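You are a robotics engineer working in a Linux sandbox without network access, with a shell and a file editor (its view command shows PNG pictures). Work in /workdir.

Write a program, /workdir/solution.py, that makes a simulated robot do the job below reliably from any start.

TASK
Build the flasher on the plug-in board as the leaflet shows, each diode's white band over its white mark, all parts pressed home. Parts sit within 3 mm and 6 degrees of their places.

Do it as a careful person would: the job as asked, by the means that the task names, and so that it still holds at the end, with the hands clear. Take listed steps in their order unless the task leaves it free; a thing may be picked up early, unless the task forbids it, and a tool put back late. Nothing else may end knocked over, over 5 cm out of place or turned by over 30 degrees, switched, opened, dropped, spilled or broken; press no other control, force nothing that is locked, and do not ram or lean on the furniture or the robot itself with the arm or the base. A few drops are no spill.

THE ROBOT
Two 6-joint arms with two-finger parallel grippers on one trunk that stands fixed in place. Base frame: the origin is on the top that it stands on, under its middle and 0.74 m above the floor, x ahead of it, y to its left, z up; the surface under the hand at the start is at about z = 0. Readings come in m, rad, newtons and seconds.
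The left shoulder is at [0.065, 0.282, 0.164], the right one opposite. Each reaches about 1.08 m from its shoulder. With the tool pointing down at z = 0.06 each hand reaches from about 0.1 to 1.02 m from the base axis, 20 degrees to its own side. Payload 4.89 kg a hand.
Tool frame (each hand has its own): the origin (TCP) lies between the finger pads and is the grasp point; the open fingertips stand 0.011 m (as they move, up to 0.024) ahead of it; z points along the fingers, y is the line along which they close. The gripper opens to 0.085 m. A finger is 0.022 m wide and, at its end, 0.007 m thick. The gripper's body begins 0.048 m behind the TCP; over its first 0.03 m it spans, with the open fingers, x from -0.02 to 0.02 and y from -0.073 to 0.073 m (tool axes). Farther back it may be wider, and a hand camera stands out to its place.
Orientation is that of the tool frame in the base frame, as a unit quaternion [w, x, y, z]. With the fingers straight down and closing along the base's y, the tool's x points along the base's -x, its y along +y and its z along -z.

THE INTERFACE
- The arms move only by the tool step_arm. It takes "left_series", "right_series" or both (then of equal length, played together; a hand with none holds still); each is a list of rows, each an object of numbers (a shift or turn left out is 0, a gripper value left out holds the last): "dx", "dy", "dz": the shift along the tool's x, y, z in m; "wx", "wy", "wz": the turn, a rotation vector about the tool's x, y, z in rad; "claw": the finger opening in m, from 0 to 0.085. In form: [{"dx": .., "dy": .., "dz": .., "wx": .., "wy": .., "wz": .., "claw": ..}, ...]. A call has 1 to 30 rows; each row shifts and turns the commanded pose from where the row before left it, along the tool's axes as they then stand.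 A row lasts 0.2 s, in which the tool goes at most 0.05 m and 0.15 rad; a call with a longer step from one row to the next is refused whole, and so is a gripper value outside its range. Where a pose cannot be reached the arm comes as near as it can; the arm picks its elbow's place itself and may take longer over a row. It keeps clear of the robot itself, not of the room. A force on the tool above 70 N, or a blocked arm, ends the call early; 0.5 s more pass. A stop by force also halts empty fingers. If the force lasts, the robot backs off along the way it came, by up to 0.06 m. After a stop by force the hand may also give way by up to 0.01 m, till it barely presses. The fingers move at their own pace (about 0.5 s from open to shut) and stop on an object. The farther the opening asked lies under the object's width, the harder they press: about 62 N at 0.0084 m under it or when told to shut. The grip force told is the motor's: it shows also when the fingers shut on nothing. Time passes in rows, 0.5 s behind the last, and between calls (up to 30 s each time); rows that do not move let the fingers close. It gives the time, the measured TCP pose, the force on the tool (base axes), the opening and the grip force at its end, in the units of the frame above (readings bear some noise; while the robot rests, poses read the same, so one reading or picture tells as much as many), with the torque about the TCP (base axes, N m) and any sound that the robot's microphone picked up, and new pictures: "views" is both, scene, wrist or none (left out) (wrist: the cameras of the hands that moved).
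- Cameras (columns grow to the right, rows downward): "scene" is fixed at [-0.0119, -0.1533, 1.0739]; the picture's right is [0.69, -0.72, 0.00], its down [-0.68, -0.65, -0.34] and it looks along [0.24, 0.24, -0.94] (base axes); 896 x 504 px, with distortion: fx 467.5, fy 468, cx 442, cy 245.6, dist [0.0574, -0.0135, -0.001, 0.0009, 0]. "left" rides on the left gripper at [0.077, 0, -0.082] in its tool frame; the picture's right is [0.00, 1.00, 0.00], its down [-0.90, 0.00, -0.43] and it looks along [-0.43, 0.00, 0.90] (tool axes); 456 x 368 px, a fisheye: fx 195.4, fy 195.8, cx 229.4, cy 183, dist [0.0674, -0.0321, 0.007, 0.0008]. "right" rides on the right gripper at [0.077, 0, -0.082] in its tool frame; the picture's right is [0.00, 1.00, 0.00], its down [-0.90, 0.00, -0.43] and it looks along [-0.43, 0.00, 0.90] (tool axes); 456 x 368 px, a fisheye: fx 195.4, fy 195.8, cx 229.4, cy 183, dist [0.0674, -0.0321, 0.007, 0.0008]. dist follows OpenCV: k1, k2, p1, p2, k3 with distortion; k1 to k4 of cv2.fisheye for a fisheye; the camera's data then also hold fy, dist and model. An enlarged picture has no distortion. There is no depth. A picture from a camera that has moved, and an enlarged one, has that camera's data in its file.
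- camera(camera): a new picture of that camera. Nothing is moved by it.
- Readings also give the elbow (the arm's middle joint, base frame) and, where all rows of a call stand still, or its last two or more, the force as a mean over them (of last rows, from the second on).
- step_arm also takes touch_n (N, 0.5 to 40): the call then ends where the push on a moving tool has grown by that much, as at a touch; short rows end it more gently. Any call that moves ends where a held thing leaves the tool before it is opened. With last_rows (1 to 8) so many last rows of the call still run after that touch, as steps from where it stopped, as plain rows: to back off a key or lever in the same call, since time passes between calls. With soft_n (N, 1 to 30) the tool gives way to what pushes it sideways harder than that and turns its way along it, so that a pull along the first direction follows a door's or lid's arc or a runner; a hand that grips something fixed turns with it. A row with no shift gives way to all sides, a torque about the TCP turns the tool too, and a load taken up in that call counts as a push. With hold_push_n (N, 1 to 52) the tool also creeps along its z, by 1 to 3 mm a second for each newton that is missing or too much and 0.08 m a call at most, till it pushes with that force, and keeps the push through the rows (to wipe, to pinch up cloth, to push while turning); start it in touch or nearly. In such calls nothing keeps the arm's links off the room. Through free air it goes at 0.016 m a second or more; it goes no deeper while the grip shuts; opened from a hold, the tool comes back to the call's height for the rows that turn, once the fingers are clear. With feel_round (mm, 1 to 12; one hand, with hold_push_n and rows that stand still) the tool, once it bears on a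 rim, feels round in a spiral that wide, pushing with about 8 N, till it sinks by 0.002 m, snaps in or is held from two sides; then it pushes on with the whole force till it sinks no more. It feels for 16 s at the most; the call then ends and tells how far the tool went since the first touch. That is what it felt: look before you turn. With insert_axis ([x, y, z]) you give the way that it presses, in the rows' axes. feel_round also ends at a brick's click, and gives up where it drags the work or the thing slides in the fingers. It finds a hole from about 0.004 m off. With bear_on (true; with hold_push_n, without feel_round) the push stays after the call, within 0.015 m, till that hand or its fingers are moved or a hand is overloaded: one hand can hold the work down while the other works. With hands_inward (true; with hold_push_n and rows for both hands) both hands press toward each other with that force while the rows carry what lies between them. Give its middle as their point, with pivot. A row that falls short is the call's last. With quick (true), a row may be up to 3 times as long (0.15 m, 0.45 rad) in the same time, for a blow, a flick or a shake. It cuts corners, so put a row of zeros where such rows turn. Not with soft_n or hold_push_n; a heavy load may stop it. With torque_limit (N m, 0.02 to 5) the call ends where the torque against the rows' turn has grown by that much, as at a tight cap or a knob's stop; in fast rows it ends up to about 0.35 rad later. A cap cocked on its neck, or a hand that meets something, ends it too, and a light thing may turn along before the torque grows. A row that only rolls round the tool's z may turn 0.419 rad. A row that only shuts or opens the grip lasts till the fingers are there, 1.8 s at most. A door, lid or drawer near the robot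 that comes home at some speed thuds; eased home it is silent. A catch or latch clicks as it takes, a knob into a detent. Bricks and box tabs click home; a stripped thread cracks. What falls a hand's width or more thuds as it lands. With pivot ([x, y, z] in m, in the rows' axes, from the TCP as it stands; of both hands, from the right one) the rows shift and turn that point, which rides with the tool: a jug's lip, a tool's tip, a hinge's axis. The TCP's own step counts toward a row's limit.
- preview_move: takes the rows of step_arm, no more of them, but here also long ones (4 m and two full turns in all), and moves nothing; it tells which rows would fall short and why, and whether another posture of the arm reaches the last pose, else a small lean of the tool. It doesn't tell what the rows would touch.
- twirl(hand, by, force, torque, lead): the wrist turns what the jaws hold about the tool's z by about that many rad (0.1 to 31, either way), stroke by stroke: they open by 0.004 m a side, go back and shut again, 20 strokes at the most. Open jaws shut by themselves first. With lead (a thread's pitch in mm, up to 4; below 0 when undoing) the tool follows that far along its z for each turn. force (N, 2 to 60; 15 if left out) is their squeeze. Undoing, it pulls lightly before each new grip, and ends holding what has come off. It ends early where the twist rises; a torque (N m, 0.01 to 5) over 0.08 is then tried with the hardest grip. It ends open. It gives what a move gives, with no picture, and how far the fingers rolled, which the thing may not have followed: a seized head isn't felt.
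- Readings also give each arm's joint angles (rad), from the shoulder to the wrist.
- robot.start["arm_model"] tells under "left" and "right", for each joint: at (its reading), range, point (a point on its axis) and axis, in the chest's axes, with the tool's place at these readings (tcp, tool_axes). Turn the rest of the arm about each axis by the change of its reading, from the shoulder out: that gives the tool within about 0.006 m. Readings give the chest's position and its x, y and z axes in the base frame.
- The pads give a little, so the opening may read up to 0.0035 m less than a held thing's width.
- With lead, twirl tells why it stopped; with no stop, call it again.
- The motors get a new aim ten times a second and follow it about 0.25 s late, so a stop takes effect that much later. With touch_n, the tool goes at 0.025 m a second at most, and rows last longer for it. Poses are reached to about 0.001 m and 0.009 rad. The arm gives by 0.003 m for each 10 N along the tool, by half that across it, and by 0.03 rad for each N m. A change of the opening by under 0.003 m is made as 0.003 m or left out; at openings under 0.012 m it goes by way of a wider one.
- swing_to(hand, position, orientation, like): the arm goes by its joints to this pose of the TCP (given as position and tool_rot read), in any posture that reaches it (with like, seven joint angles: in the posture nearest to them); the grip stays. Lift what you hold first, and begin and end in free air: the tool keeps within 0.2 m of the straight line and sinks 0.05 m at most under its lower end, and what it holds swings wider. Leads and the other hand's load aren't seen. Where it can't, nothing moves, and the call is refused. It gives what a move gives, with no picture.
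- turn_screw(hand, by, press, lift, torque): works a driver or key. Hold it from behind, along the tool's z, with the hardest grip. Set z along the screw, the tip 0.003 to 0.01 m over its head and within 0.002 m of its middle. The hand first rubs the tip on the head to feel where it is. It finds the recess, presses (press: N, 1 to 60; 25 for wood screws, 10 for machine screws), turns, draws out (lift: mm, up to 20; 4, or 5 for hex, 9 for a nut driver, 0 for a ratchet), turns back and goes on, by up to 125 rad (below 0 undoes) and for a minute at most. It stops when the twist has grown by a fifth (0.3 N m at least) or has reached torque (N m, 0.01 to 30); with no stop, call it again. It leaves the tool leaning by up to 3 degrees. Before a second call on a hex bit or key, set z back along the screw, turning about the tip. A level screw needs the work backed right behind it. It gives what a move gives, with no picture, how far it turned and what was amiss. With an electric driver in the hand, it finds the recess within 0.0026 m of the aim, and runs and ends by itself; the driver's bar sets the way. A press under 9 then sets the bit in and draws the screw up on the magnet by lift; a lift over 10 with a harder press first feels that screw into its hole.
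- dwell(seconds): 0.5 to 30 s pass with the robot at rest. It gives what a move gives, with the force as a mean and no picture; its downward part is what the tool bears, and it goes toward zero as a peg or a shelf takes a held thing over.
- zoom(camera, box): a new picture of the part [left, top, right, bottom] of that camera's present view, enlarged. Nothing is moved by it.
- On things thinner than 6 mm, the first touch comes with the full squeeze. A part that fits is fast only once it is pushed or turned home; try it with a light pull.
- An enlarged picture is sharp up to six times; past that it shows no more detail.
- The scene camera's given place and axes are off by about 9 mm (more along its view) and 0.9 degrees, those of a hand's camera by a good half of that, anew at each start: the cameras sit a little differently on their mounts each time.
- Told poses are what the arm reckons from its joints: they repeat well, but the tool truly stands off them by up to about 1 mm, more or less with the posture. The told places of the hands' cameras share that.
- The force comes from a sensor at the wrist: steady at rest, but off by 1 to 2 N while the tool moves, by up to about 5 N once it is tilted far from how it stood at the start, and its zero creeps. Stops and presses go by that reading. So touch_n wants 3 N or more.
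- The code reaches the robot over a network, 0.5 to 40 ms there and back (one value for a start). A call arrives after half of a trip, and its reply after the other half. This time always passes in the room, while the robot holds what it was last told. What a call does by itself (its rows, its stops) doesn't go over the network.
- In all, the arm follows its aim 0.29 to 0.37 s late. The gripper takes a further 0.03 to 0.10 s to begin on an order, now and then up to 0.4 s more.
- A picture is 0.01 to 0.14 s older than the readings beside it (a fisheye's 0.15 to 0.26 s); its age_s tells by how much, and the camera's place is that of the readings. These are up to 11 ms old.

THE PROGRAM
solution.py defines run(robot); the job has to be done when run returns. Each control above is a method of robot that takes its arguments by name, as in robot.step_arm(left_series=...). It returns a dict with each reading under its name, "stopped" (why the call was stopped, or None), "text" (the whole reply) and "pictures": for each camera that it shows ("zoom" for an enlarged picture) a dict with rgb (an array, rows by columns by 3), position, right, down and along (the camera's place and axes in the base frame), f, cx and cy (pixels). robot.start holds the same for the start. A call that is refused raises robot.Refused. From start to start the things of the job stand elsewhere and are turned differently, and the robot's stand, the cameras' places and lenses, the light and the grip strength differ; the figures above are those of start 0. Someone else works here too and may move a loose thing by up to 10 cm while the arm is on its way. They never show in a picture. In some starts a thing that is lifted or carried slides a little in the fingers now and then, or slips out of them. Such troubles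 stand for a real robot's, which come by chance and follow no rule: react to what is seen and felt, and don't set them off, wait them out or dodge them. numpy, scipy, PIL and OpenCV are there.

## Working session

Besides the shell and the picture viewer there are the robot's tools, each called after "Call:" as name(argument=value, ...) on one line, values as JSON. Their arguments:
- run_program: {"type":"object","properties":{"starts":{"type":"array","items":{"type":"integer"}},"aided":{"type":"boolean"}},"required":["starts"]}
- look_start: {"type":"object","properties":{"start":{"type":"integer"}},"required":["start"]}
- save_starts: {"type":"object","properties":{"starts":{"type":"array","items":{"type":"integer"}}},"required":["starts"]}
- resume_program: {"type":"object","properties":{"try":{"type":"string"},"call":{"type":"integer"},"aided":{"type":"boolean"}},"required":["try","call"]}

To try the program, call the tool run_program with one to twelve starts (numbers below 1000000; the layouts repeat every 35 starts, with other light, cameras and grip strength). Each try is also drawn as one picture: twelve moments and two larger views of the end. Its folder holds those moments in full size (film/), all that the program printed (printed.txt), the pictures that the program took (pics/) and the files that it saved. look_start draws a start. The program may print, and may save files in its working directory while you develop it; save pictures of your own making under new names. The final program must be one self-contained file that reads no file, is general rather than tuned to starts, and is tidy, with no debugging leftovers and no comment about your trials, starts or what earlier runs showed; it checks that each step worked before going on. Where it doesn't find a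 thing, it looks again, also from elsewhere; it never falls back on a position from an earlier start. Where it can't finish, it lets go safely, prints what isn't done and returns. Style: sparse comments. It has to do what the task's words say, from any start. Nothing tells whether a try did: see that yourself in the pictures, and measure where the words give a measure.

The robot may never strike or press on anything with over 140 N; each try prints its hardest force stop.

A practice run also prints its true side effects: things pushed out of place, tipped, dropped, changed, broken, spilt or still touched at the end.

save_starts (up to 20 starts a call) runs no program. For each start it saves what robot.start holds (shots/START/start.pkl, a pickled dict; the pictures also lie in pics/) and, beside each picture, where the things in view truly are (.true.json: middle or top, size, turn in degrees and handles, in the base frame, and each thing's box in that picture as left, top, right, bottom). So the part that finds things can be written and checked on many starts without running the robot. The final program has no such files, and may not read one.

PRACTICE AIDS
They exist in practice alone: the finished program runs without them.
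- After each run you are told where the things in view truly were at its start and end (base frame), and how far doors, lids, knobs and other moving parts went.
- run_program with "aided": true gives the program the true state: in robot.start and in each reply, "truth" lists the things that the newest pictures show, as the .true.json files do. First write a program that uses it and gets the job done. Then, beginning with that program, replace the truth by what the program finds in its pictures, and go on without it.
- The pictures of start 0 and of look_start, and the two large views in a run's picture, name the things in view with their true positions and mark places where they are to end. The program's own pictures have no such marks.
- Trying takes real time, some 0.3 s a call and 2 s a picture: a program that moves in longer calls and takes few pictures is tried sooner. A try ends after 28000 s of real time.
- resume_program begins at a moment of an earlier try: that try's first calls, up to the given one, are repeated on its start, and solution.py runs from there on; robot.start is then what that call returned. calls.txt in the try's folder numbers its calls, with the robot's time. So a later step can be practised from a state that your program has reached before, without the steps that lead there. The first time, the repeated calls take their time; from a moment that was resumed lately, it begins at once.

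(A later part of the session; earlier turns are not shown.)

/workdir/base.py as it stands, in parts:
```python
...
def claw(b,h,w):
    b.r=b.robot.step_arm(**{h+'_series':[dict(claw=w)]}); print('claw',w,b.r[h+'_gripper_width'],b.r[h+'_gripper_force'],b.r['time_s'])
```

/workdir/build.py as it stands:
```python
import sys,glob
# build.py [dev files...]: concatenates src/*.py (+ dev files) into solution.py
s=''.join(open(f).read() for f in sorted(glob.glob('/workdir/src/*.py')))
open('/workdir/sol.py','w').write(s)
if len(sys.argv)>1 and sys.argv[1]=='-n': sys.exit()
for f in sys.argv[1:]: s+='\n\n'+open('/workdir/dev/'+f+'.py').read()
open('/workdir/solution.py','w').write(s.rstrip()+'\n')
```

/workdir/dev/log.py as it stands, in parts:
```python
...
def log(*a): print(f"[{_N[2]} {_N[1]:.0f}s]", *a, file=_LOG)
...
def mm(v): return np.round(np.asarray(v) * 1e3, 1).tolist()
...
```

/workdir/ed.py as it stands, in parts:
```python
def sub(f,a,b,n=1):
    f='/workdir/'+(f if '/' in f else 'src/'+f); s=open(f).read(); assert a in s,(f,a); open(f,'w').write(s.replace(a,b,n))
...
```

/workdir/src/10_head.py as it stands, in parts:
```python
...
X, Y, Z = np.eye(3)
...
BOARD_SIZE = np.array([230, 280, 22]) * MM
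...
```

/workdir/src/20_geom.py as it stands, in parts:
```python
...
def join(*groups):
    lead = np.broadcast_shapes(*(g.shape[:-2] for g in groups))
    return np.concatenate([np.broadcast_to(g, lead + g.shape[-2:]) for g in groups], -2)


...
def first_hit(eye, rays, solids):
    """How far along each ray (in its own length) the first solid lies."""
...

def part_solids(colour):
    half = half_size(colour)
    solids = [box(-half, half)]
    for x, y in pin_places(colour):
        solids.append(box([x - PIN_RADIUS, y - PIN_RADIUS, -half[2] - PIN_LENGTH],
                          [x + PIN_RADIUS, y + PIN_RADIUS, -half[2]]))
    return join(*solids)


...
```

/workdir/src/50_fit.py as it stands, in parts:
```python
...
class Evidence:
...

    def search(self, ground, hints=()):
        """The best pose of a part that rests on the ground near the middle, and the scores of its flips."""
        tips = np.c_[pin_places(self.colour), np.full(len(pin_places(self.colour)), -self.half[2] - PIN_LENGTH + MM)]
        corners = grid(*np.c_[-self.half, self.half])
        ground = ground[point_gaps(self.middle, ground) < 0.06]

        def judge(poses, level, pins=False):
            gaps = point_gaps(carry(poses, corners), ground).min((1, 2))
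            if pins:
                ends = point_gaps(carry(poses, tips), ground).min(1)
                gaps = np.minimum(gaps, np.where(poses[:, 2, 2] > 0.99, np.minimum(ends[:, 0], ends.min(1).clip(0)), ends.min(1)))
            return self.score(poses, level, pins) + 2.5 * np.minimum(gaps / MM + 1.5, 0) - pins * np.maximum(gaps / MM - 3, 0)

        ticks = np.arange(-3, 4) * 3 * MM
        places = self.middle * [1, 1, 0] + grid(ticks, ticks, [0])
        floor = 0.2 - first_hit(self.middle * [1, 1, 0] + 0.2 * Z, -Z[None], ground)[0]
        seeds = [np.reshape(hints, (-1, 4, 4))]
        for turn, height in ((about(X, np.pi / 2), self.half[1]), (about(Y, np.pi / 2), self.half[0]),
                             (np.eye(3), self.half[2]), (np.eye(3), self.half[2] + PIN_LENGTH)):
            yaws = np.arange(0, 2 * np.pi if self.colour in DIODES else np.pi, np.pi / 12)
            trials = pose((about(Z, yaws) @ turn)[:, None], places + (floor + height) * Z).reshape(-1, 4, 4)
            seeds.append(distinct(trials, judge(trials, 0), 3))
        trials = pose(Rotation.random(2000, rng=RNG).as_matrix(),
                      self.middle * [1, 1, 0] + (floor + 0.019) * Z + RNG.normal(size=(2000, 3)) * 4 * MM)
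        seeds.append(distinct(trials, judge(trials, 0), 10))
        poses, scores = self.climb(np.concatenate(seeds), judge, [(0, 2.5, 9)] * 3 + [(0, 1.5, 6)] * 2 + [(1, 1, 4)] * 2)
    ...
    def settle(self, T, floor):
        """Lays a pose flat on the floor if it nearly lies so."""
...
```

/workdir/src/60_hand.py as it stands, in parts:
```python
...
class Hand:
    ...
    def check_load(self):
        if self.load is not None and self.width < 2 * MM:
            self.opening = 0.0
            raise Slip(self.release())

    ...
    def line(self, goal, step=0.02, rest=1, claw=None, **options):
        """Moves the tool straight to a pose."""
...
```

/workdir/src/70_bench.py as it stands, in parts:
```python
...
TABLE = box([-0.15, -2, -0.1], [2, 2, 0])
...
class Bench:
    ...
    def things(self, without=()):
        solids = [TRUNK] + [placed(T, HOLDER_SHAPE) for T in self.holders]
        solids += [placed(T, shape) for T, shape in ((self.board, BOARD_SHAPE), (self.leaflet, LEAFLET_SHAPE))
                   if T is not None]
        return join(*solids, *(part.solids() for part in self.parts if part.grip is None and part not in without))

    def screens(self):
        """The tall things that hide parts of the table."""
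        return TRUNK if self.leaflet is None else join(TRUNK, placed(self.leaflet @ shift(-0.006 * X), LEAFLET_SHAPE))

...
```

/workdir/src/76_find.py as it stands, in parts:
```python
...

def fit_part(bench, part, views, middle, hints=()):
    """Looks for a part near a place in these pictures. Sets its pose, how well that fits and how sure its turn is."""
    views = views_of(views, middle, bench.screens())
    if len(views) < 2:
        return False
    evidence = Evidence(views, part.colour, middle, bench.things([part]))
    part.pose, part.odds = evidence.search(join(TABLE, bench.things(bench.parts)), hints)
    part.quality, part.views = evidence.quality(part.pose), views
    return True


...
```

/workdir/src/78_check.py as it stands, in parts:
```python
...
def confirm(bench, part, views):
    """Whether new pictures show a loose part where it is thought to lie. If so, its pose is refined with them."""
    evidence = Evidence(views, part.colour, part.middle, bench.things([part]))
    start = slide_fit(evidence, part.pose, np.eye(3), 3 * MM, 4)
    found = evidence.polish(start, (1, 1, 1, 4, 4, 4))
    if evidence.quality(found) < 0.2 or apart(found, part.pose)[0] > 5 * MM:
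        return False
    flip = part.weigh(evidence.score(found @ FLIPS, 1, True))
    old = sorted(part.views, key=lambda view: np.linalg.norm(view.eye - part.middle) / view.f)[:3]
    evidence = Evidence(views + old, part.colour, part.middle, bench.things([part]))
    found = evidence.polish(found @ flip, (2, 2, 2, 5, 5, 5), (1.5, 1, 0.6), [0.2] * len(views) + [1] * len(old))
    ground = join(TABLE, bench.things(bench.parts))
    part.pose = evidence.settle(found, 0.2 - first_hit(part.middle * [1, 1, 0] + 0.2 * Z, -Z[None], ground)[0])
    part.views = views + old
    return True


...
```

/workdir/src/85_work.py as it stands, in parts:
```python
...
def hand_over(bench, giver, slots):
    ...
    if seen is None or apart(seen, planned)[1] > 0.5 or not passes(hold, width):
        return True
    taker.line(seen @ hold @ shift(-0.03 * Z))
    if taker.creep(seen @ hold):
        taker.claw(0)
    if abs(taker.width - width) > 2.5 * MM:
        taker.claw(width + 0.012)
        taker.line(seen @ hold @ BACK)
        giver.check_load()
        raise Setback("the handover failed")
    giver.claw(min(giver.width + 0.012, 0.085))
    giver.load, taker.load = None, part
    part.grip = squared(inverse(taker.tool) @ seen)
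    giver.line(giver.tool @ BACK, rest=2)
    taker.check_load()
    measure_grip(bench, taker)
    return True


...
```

```bash
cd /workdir
python3 - <<'EOF'
from ed import *
sub('70_bench.py','''    def screens(self):''','''    def ground(self):
        """All that a loose part may rest on, apart from other loose parts."""
        return join(TABLE, self.things([part for part in self.parts if part.slot is None]))

    def screens(self):''')
sub('76_find.py','evidence.search(join(TABLE, bench.things(bench.parts)), hints)','evidence.search(bench.ground())')
sub('76_find.py','def fit_part(bench, part, views, middle, hints=()):','def fit_part(bench, part, views, middle):')
sub('50_fit.py','def search(self, ground, hints=()):','def search(self, ground):')
sub('50_fit.py','''        floor = 0.2 - first_hit(self.middle * [1, 1, 0] + 0.2 * Z, -Z[None], ground)[0]
        seeds = [np.reshape(hints, (-1, 4, 4))]
''','''        floor, seeds = floor_at(self.middle, ground), []
''')
sub('20_geom.py','''def part_solids(colour):''','''def floor_at(place, ground):
    """The height of the level surface under a place; parts and other tall things do not count."""
    low = ground[ground[:, 2] < BOARD_SIZE[2]]
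    return max(0.2 - first_hit(place * [1, 1, 0] + 0.2 * Z, -Z[None], low)[0], 0)


def part_solids(colour):''')
sub('78_check.py','''    ground = join(TABLE, bench.things(bench.parts))
    part.pose = evidence.settle(found, 0.2 - first_hit(part.middle * [1, 1, 0] + 0.2 * Z, -Z[None], ground)[0])
    part.views = views + old
''','''    part.pose, part.views = evidence.settle(found, floor_at(part.middle, bench.ground())), views + old
''')
sub('85_work.py','''        giver.check_load()
''','')
sub('85_work.py','''    taker.check_load()
''','')
EOF
cat > dev/drop.py <<'EOF'
_DR = np.random.default_rng(); _dropped = set(); LIMIT = 3000
_measure = measure_grip
def measure_grip(bench, hand):
    r = _measure(bench, hand); p = hand.load
    key = (p.colour, sum(x.checked for x in bench.parts))
    if key not in _dropped and _DR.random() < (0.45 if sys._getframe(1).f_code.co_name == "inspect" else 0.12):
        _dropped.add(key); log("DROP", p.colour, mm((hand.tool @ p.grip)[:3, 3]))
        hand.claw(hand.width + 0.012); hand.line(hand.tool); hand.claw(0); hand.check_load()
    return r
EOF
grep -n "floor_at\|ground" src/*.py | cut -c1-150; python3 build.py log drop; python3 -c "import sol"
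```

```text
src/20_geom.py:165:def floor_at(place, ground):
src/20_geom.py:167:    low = ground[ground[:, 2] < BOARD_SIZE[2]]
src/50_fit.py:132:    def search(self, ground):
src/50_fit.py:133:        """The best pose of a part that rests on the ground near the middle, and the scores of its flips."""
src/50_fit.py:136:        ground = ground[point_gaps(self.middle, ground) < 0.06]
src/50_fit.py:139:            gaps = point_gaps(carry(poses, corners), ground).min((1, 2))
src/50_fit.py:141:                ends = point_gaps(carry(poses, tips), ground).min(1)
src/50_fit.py:147:        floor, seeds = floor_at(self.middle, ground), []
src/50_fit.py:291:def blobs(views, middle, reach, colours, ground, blockers):
src/50_fit.py:296:    points[:, 2] += 0.024 * (point_gaps(points - 0.005 * Z, ground).min(1) < -4 * MM)
src/70_bench.py:52:    def common_ground(self):
src/70_bench.py:62:    def ground(self):
src/76_find.py:13:    part.pose, part.odds = evidence.search(bench.ground())
src/78_check.py:24:    part.pose, part.views = evidence.settle(found, floor_at(part.middle, bench.ground())), views + old
src/78_check.py:65:        q = hand.arm.solve(pose(about(Z, np.arange(8) * np.pi / 4) @ about(Y, np.pi), bench.common_ground() + 0.15 * Z))
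src/85_work.py:49:    places = pose(axes_from(across, -Z) @ about(Z, roll) @ frame.T, bench.common_ground() + offset)
```

```bash
cd /workdir; ls; wc -l src/*.py dev/*.py
```

```text
ba.py
ba2.py
base.py
build.py
dev
dv.py
ed.py
fl.py
g.py
kin.py
lg.py
m.py
mont.py
pics
runs
sh.py
shots
sol.py
solution.py
src
start0
sv.py
t1.py
t10.py
t11.py
t12.py
t13.py
t2.py
t3.py
t4.py
t5.py
t6.py
t7.py
t8.py
t9.py
truth.py
v
    59 src/10_head.py
   216 src/20_geom.py
   150 src/30_arm.py
   143 src/40_view.py
   320 src/50_fit.py
   189 src/60_hand.py
   159 src/70_bench.py
    94 src/75_survey.py
    36 src/76_find.py
   130 src/78_check.py
   169 src/80_holds.py
   247 src/85_work.py
   112 src/90_run.py
     9 dev/drop.py
     7 dev/exp.py
   123 dev/log.py
     3 dev/short.py
     9 dev/survey.py
  2175 total
```

```bash
cd /workdir; cat src/10_head.py src/20_geom.py src/30_arm.py
```

```text
"""Builds the flasher: one hand picks each part up, the other takes it by its top and plugs it in."""
import functools
import itertools
from collections import namedtuple

import cv2
import numpy as np
from scipy.optimize import least_squares
from scipy.spatial.transform import Rotation

MM = 1e-3
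HANDS = ("left", "right")
OTHER = {"left": "right", "right": "left"}
X, Y, Z = np.eye(3)
RNG = np.random.default_rng(0)

# The board's frame: origin in the middle of its top, x toward the +9 V rail, y to the left.
BOARD_SIZE = np.array([230, 280, 22]) * MM
HOLDER_SIZE = np.array([236, 118, 20]) * MM
LEAFLET_SIZE = np.array([2, 420, 297]) * MM
LEAFLET_LEAN = np.radians(27)

# The leaflet's steps: colour, place on the board (mm) and the turn of the part's long axis (degrees).
STEPS = [
    [("white", -46, 0, 90), ("white", -96, 48, 90), ("white", -96, -48, 90)],
    [("black", -62, 106, 0), ("black", -62, -94, 0)],
    [("orange", -18, 62, 90), ("orange", -18, -62, 90)],
    [("green", 18, -100, 0), ("red", 18, 100, 0)],
    [("blue", 68, 35, 0), ("blue", 68, -35, 0)],
    [("beige", 68, 100, 0), ("beige", 68, -100, 0)],
]
SLOTS = [slot for step in STEPS for slot in step]
NAMES = {"white": "link plug", "black": "transistor", "orange": "capacitor", "green": "green diode",
         "red": "red diode", "blue": "blue resistor", "beige": "beige resistor"}
DIODES = ("green", "red")

# A part's frame: origin in the middle of its body, x along it, pins toward -z, a diode's band toward -x.
PIN_LENGTH, PIN_RADIUS = 16 * MM, 2 * MM


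def half_size(colour):
    return np.array([17, 15, 12.5] if colour == "black" else [19, 9, 12.5]) * MM


def pin_places(colour):
    return np.array([(-11, -6), (11, -6), (0, 9)] if colour == "black" else [(-9.5, 0), (9.5, 0)]) * MM


class Setback(Exception):
    """A step that did not work and may be tried again."""


class Slip(Exception):
    """A part has left the fingers."""

    def __init__(self, part):
        self.part = part


# ---------------------------------------------------------------- poses and solids

def pose(turn=np.eye(3), place=np.zeros(3)):
    turn, place = np.asarray(turn, float), np.asarray(place, float)
    T = np.zeros(np.broadcast_shapes(turn.shape[:-2], place.shape[:-1]) + (4, 4))
    T[..., :3, :3], T[..., :3, 3], T[..., 3, 3] = turn, place, 1
    return T


def shift(place):
    return pose(place=place)


def rotation(vector):
    vector = np.array(vector, float)
    return Rotation.from_rotvec(vector.reshape(-1, 3)).as_matrix().reshape(vector.shape[:-1] + (3, 3))


def about(axis, angle):
    return rotation(np.asarray(angle, float)[..., None] * axis)


def rotvec(turn):
    return Rotation.from_matrix(np.array(turn).reshape(-1, 3, 3)).as_rotvec().reshape(turn.shape[:-2] + (3,))


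def nudge(six):
    return pose(rotation(six[..., 3:]), six[..., :3])


def inverse(T):
    back = np.swapaxes(T[..., :3, :3], -1, -2)
    return pose(back, -(back @ T[..., :3, 3:])[..., 0])


def carry(T, points):
    """Points (n, 3) moved by poses (..., 4, 4)."""
    return points @ np.swapaxes(T[..., :3, :3], -1, -2) + T[..., None, :3, 3]


def unit(v):
    return v / np.maximum(np.linalg.norm(v, axis=-1, keepdims=True), 1e-12)


def axes_from(z, x):
    z, x = np.broadcast_arrays(unit(np.asarray(z, float)), np.asarray(x, float))
    y = unit(np.cross(z, x))
    return np.stack([np.cross(y, z), y, z], -1)


def apart(A, B):
    """Distance and angle between poses."""
    trace = (A[..., :3, :3] * B[..., :3, :3]).sum((-1, -2))
    return np.linalg.norm(A[..., :3, 3] - B[..., :3, 3], axis=-1), np.arccos(np.clip((trace - 1) / 2, -1, 1))


def between(A, B, share):
    share = np.asarray(share, float)[..., None]
    turn = A[:3, :3] @ rotation(share * rotvec(A[:3, :3].T @ B[:3, :3]))
    return pose(turn, A[:3, 3] + share * (B[:3, 3] - A[:3, 3]))


def grid(*ranges):
    return np.stack(np.meshgrid(*ranges, indexing="ij"), -1).reshape(-1, len(ranges))


# A solid is a rounded box, held as one row: middle (3), axes (9), half size (3), radius of the rounding.

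def box(low, high):
    low, high = np.minimum(low, high), np.maximum(low, high)
    return np.r_[(low + high) / 2, np.eye(3).ravel(), (high - low) / 2, 0][None]


def box_mm(x, y, z):
    return box(*np.array([x, y, z]).T * MM)


def balls(start, end, radius, count):
    share = np.linspace(0, 1, count)[:, None]
    middles = np.asarray(start, float)[..., None, :] * (1 - share) + np.asarray(end, float)[..., None, :] * share
    rest = np.broadcast_to(np.r_[np.eye(3).ravel(), 0, 0, 0, radius], middles.shape[:-1] + (13,))
    return np.concatenate([middles, rest], -1)


def join(*groups):
    lead = np.broadcast_shapes(*(g.shape[:-2] for g in groups))
    return np.concatenate([np.broadcast_to(g, lead + g.shape[-2:]) for g in groups], -2)


def placed(T, solids):
    turned = T[..., None, :3, :3] @ solids[:, 3:12].reshape(-1, 3, 3)
    lead = turned.shape[:-2]
    return np.concatenate([carry(T, solids[:, :3]), turned.reshape(lead + (9,)),
                           np.broadcast_to(solids[:, 12:], lead + (4,))], -1)


def point_gaps(points, solids):
    """Distances (..., k) from points to the surfaces of k solids."""
    axes = solids[:, 3:12].reshape(-1, 3, 3)
    local = points @ axes.transpose(1, 0, 2).reshape(3, -1) - np.einsum("ki,kij->kj", solids[:, :3], axes).ravel()
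    out = np.abs(local.reshape(points.shape[:-1] + (-1, 3))) - solids[:, 12:15]
    inside = np.minimum(np.maximum(np.maximum(out[..., 0], out[..., 1]), out[..., 2]), 0)
    np.maximum(out, 0, out=out)
    return np.sqrt(np.einsum("...i,...i", out, out)) + inside - solids[:, 15]


def box_gaps(a, b):
    """Lower bound of the distance between paired solids, by separating axes."""
    A, B = a[:, 3:12].reshape(-1, 3, 3), b[:, 3:12].reshape(-1, 3, 3)
    R = A.transpose(0, 2, 1) @ B
    t = np.einsum("nij,ni->nj", A, b[:, :3] - a[:, :3])
    own, other = np.broadcast_to(np.eye(3), R.shape), R.transpose(0, 2, 1)
    crossed = np.cross(own[:, :, None], other[:, None, :]).reshape(-1, 9, 3)
    corner = t - np.clip(t, -a[:, 12:15], a[:, 12:15])
    axes = np.concatenate([own, other, crossed, corner[:, None]], 1)
    length = np.linalg.norm(axes, axis=-1)
    gap = np.abs(axes @ t[..., None]) - np.abs(axes) @ a[:, 12:15, None] - np.abs(axes @ R) @ b[:, 12:15, None]
    return np.where(length > 1e-6, gap[..., 0] / np.maximum(length, 1e-6), -1).max(1) - a[:, 15] - b[:, 15]


def clearance(moving, fixed, enough=0.03):
    """Least gap (...) between solids (..., n) and fixed solids, counted up to `enough`."""
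    lead, moving = moving.shape[:-2], moving.reshape((-1,) + moving.shape[-2:])
    least = np.full(len(moving), float(enough))
    if not len(moving) or not len(fixed):
        return least.reshape(lead)
    reach = np.linalg.norm(moving[..., 12:15], axis=-1) + moving[..., 15]
    middle = moving[..., :3].mean(0)
    spread = (np.linalg.norm(moving[..., :3] - middle, axis=-1) + reach).max(0)
    near = point_gaps(middle, fixed) - spread[:, None] < enough
    if near.any():
        rows = near.any(1)
        moving, reach, fixed = moving[:, rows], reach[:, rows], fixed[near.any(0)]
        gaps = point_gaps(moving[..., :3], fixed) - reach[..., None]
        i, j, k = np.nonzero((gaps < enough) & moving[..., 12:15].any(-1)[..., None])
        gaps[i, j, k] = np.maximum(gaps[i, j, k], box_gaps(moving[i, j], fixed[k]))
        least = np.minimum(least, gaps.min((1, 2)))
    return least.reshape(lead)


def first_hit(eye, rays, solids):
    """How far along each ray (in its own length) the first solid lies."""
    hit = np.full(rays.shape[:-1], np.inf, np.float32)
    ways = unit(rays.reshape(-1, 3))
    middle, toward = unit(ways.mean(0)), solids[:, :3] - eye
    size = (np.linalg.norm(solids[:, 12:15], axis=1) + solids[:, 15]) / np.linalg.norm(toward, axis=1)
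    cone = np.arccos(min((ways @ middle).min(), 1)) + np.where(size < 1, np.arcsin(np.minimum(size, 1)), np.pi)
    for solid in solids[np.arccos(np.clip(unit(toward) @ middle, -1, 1)) <= cone]:
        to = solid[:3] - eye
        if solid[15]:
            length, along = (rays * rays).sum(-1), rays @ to
            inside = along ** 2 - length * (to @ to - solid[15] ** 2)
            t = np.where(inside > 0, (along - np.sqrt(np.abs(inside))) / length, np.inf)
        else:
            axes = solid[3:12].reshape(3, 3)
            slope = 1 / (rays @ axes + 1e-12)
            mid, wide = (to @ axes) * slope, solid[12:15] * np.abs(slope)
            low, high = mid - wide, mid + wide
            t = np.maximum(np.maximum(low[..., 0], low[..., 1]), low[..., 2])
            t[t > np.minimum(np.minimum(high[..., 0], high[..., 1]), high[..., 2])] = np.inf
        hit = np.where((t > 0) & (t < hit), t, hit)
    return hit


def floor_at(place, ground):
    """The height of the level surface under a place; parts and other tall things do not count."""
    low = ground[ground[:, 2] < BOARD_SIZE[2]]
    return max(0.2 - first_hit(place * [1, 1, 0] + 0.2 * Z, -Z[None], low)[0], 0)


def part_solids(colour):
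    half = half_size(colour)
    solids = [box(-half, half)]
    for x, y in pin_places(colour):
        solids.append(box([x - PIN_RADIUS, y - PIN_RADIUS, -half[2] - PIN_LENGTH],
                          [x + PIN_RADIUS, y + PIN_RADIUS, -half[2]]))
    return join(*solids)


def fingertip(opening):
    """How far the fingertips stand ahead of the TCP."""
    return np.interp(opening / MM, [0, 18, 38, 55, 70, 85], [24, 23.8, 22, 19.5, 16, 11]) * MM


def finger_solids(opening):
    tip, y = fingertip(opening) / MM, opening / MM / 2
    return join(*(box_mm((-wide, wide), (side * inner, side * outer), (back, front)) for side in (-1, 1)
                  for wide, inner, outer, back, front in ((11, y, y + 7, tip - 38, tip),
                                                          (7.5, y + 7, y + 13.5, tip - 38, tip - 6),
                                                          (14, y, y + 30, -50, tip - 38))))


def gripper_solids(opening):
    return join(finger_solids(opening),
                box_mm((-20, 20), (-70, 70), (-105, -43)),
                box_mm((-55, -30), (-16, 16), (-124, -85)),
                box_mm((30, 100), (-15, 15), (-132, -84)),
                balls(-0.125 * Z, -0.265 * Z, 0.043, 6))


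def swept(solids, length):
    """The room that solids in the tool's frame take as the tool comes in along its z."""
    return solids + np.eye(16)[14] * length / 2 - np.eye(16)[2] * length / 2


def column(x, y, radius, height):
    slab = box([-radius, -0.415 * radius, 0], [radius, 0.415 * radius, height])
    return placed(pose(about(Z, np.arange(4) * np.pi / 4), [x, y, 0]), slab)[:, 0]


TRUNK = join(column(0, 0, 0.051, 0.072),
             box_mm((-120, 74), (-26, 26), (72, 98)),
             box_mm((-120, -50), (-34, 34), (72, 118)),
             balls([-0.002, 0, 0.1], [-0.19, 0, 0.9], 0.022, 30))


# ---------------------------------------------------------------- arms

GUARD = 0.024  # the robot refuses to bring its links closer than this to a hand


class Arm:
    """Kinematics and shape of one arm, measured off the told arm model."""

    def __init__(self, start, hand):
        model, joints = start["arm_model"][hand], [0, 1, 3, 4, 5, 6]
        points = np.array(model["point"])[joints] + start["chest position"]
        axes = np.array(model["axis"])[joints]
        self.side = 1.0 if hand == "left" else -1.0
        self.limits = np.array(model["range"])[joints]
        self.base = points[0]
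        self.upper, self.fore = (np.linalg.norm(np.cross(points[k + 1] - points[k], axes[1])) for k in (1, 2))
        self.offsets = (points[1:5] - points[0]) @ axes[1]
        self.wrist = np.linalg.norm(np.cross(points[5] - points[4], axes[5]))
        self.tool = abs((np.array(model["tcp"]) + start["chest position"] - points[4]) @ axes[5])
        self.allowed = np.c_[np.maximum(self.limits[:, 0] + 0.06, [-3, -3, 0.25, -3, 0.3, -4]),
                             np.minimum(self.limits[:, 1] - 0.06, [3, 3, 3, 5, 2.6, 4])]
        self.stand = join(column(*self.base[:2], 0.076, 0.025), column(*self.base[:2], 0.064, 0.235))
        self.foot = join(self.stand, balls(self.base - 0.1 * Z, self.base + 0.02 * Z, 0.062 + GUARD, 5))

    def skeleton(self, q):
        q = np.asarray(q, float)[..., None]
        yaw, bend = -self.side * q[..., 0, :], q[..., 1, :] + q[..., 2, :]
        pitch = bend - q[..., 3, :]
        out, across = np.cos(yaw) * X + np.sin(yaw) * Y, np.cos(yaw) * Y - np.sin(yaw) * X
        elbow = self.base + self.upper * (np.sin(q[..., 1, :]) * out + np.cos(q[..., 1, :]) * Z)
        wrist = elbow + self.fore * (np.sin(bend) * out + np.cos(bend) * Z)
        link, under = np.cos(pitch) * out - np.sin(pitch) * Z, -np.sin(pitch) * out - np.cos(pitch) * Z
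        z = np.sin(q[..., 4, :]) * under - self.side * np.cos(q[..., 4, :]) * across
        x = self.side * np.sin(q[..., 5, :]) * np.cross(z, link) - np.cos(q[..., 5, :]) * link
        place = wrist + self.offsets[3] * across + self.wrist * link + self.tool * z
        return pose(np.stack([x, np.cross(z, x), z], -1), place), across, elbow, wrist, link

    def forward(self, q):
        return self.skeleton(q)[0]

    def solve(self, T, strict=True):
        """Joint angles for tool poses; nan where there are none."""
        x, z = T[..., :3, 0], T[..., :3, 2]
        d = T[..., :3, 3] - self.tool * z - self.base
        with np.errstate(invalid="ignore"):
            radius = np.hypot(d[..., 0], d[..., 1])
            yaw = np.arctan2(d[..., 1], d[..., 0]) - np.arcsin(self.offsets[3] / radius)
            cos, sin = np.cos(yaw), np.sin(yaw)
            q5 = np.arccos(np.clip(self.side * (z[..., 0] * sin - z[..., 1] * cos), -1, 1))
            pitch = np.arctan2(-z[..., 0] * cos - z[..., 1] * sin, -z[..., 2])
            link = np.stack([np.cos(pitch) * cos, np.cos(pitch) * sin, -np.sin(pitch)], -1)
            out = d[..., 0] * cos + d[..., 1] * sin - self.wrist * np.cos(pitch)
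            up = d[..., 2] + self.wrist * np.sin(pitch)
            q3 = np.arccos((out ** 2 + up ** 2 - self.upper ** 2 - self.fore ** 2) / (2 * self.upper * self.fore))
            q2 = np.arctan2(out, up) - np.arctan2(self.fore * np.sin(q3), self.upper + self.fore * np.cos(q3))
            q6 = np.arctan2(self.side * (x * np.cross(z, link)).sum(-1), -(x * link).sum(-1))
            q = np.stack([-self.side * yaw, q2, q3, q2 + q3 - pitch, q5, q6], -1)
            middle = self.limits.mean(1)
            q = middle + (q - middle + np.pi) % (2 * np.pi) - np.pi
            good = np.isfinite(q).all(-1)
            if strict:
                good &= ((q > self.allowed[:, 0]) & (q < self.allowed[:, 1])).all(-1) & (radius > 0.17)
        return np.where(good[..., None], q, np.nan)

    def solids(self, q, hand_solids, guard=GUARD):
        """The arm's inner links, its forearm, and its wrist with the hand."""
        T, across, elbow, wrist, link = self.skeleton(q)
        inward = -self.side * across
        inner = join(balls(self.base + 0.08 * inward, self.base + 0.158 * inward, 0.062 + guard, 3),
                     balls(self.base + 0.138 * inward, elbow + 0.138 * inward, 0.056 + guard, 8),
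                     balls(elbow + 0.15 * inward, elbow + 0.01 * inward, 0.066 + guard, 4))
        fore = balls(elbow + 0.007 * inward, wrist + 0.007 * inward, 0.044 + guard, 9)
        outer = join(balls(wrist - 0.015 * inward, wrist + 0.134 * inward, 0.046 + guard / 2, 5),
                     balls(wrist + 0.134 * inward - 0.02 * link, wrist + 0.134 * inward + 0.05 * link, 0.046, 3),
                     placed(T, hand_solids))
        return inner, fore, outer

    def room(self, q, hand_solids, obstacles, enough=0.03):
        """Least gap of the arm to itself and to its obstacles: the things round it and the other arm."""
        q, (things, rival) = np.atleast_2d(q), obstacles
        inner, fore, outer = self.solids(q, hand_solids)
        gap = np.min([clearance(join(*self.solids(q, hand_solids, 0)), things, enough),
                      clearance(join(inner, fore, outer), rival, enough), clearance(outer, self.foot, enough)], 0)
        for links, own, slack in ((inner, outer, 0), (fore, outer[:, 8:], GUARD)):
            local = np.einsum("nlok,nokj->nloj", links[:, :, None, :3] - own[:, None, :, :3],
                              own[..., 3:12].reshape(len(q), -1, 3, 3))
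            gaps = np.linalg.norm(np.maximum(np.abs(local) - own[:, None, :, 12:15], 0), axis=-1)
            gap = np.minimum(gap, (gaps - links[:, :, None, 15] - own[:, None, :, 15]).min((1, 2)) + slack)
        return gap

    def steps(self, a, b, shift_step, turn_step):
        """Joint angles from a to b, so close together that the tool's steps keep within these bounds."""
        T = self.forward(np.linspace(a, b, 9))
        way, turn = apart(T[:-1], T[1:])
        count = max(8 * way.max() / shift_step, 8 * turn.max() / turn_step, np.abs(b - a).max() / turn_step)
        return np.linspace(a, b, int(count) + 2)[1:]

    def route(self, start, goal, hand_solids, obstacles, margin=0.012):
        """Corners of a free path in joint space, or None."""
        ends = self.room(np.array([start, goal]), hand_solids, obstacles) - MM
        places = self.forward(np.array([start, goal]))[:, :3, 3]

        def free(a, b):
            q = self.steps(a, b, 0.015, 0.08)
            T = self.forward(q)
            if not np.isfinite(self.solve(T, strict=False)).all():
                return False
            wrist = T[:, :3, 3] - self.tool * T[:, :3, 2] - self.base
            away = np.linalg.norm(T[:, None, :3, 3] - places, axis=-1)
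            need = np.minimum((ends + 0.25 * np.maximum(away - 0.02, 0)).min(1), margin)
            return (np.abs(self.solve(T, strict=False) - q).max() < 0.01 and np.hypot(*wrist[:, :2].T).min() > 0.155
                    and (self.room(q, hand_solids, obstacles, margin + MM) >= need).all())

        if free(start, goal):
            return [start, goal]
        trees = [[(start, None)], [(goal, None)]]
        for attempt in range(300):
            if attempt < 6:
                root = self.forward([start, goal][attempt % 2])
                aim = self.solve(shift(Z * 0.07 * (attempt // 2 + 1)) @ root)
            else:
                share = RNG.uniform(0, 1, 6)
                aim = start * share + goal * (1 - share) + RNG.normal(size=6) * min(0.25 + attempt / 150, 0.9)
                aim = np.clip(aim - [0, 0.1, 0.2, 0.3, 0, 0], *self.allowed.T)
            if not np.isfinite(aim).all() or self.room(aim, hand_solids, obstacles)[0] < margin:
                continue
            linked = []
            for tree in trees:
                nearest = sorted(tree, key=lambda node: np.abs(node[0] - aim).sum())[:2]
                parent = next((node for node in nearest if free(node[0], aim)), None)
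                if parent:
                    tree.append((aim, parent))
                    linked.append(tree[-1])
            if len(linked) == 2:
                path = []
                for node in (linked[0], linked[1][1]):
                    path.reverse()
                    while node:
                        path.append(node[0])
                        node = node[1]
                k = 0
                while k < len(path) - 2:
                    if free(path[k], path[k + 2]):
                        del path[k + 1]
                    else:
                        k += 1
                return path
        return None
```

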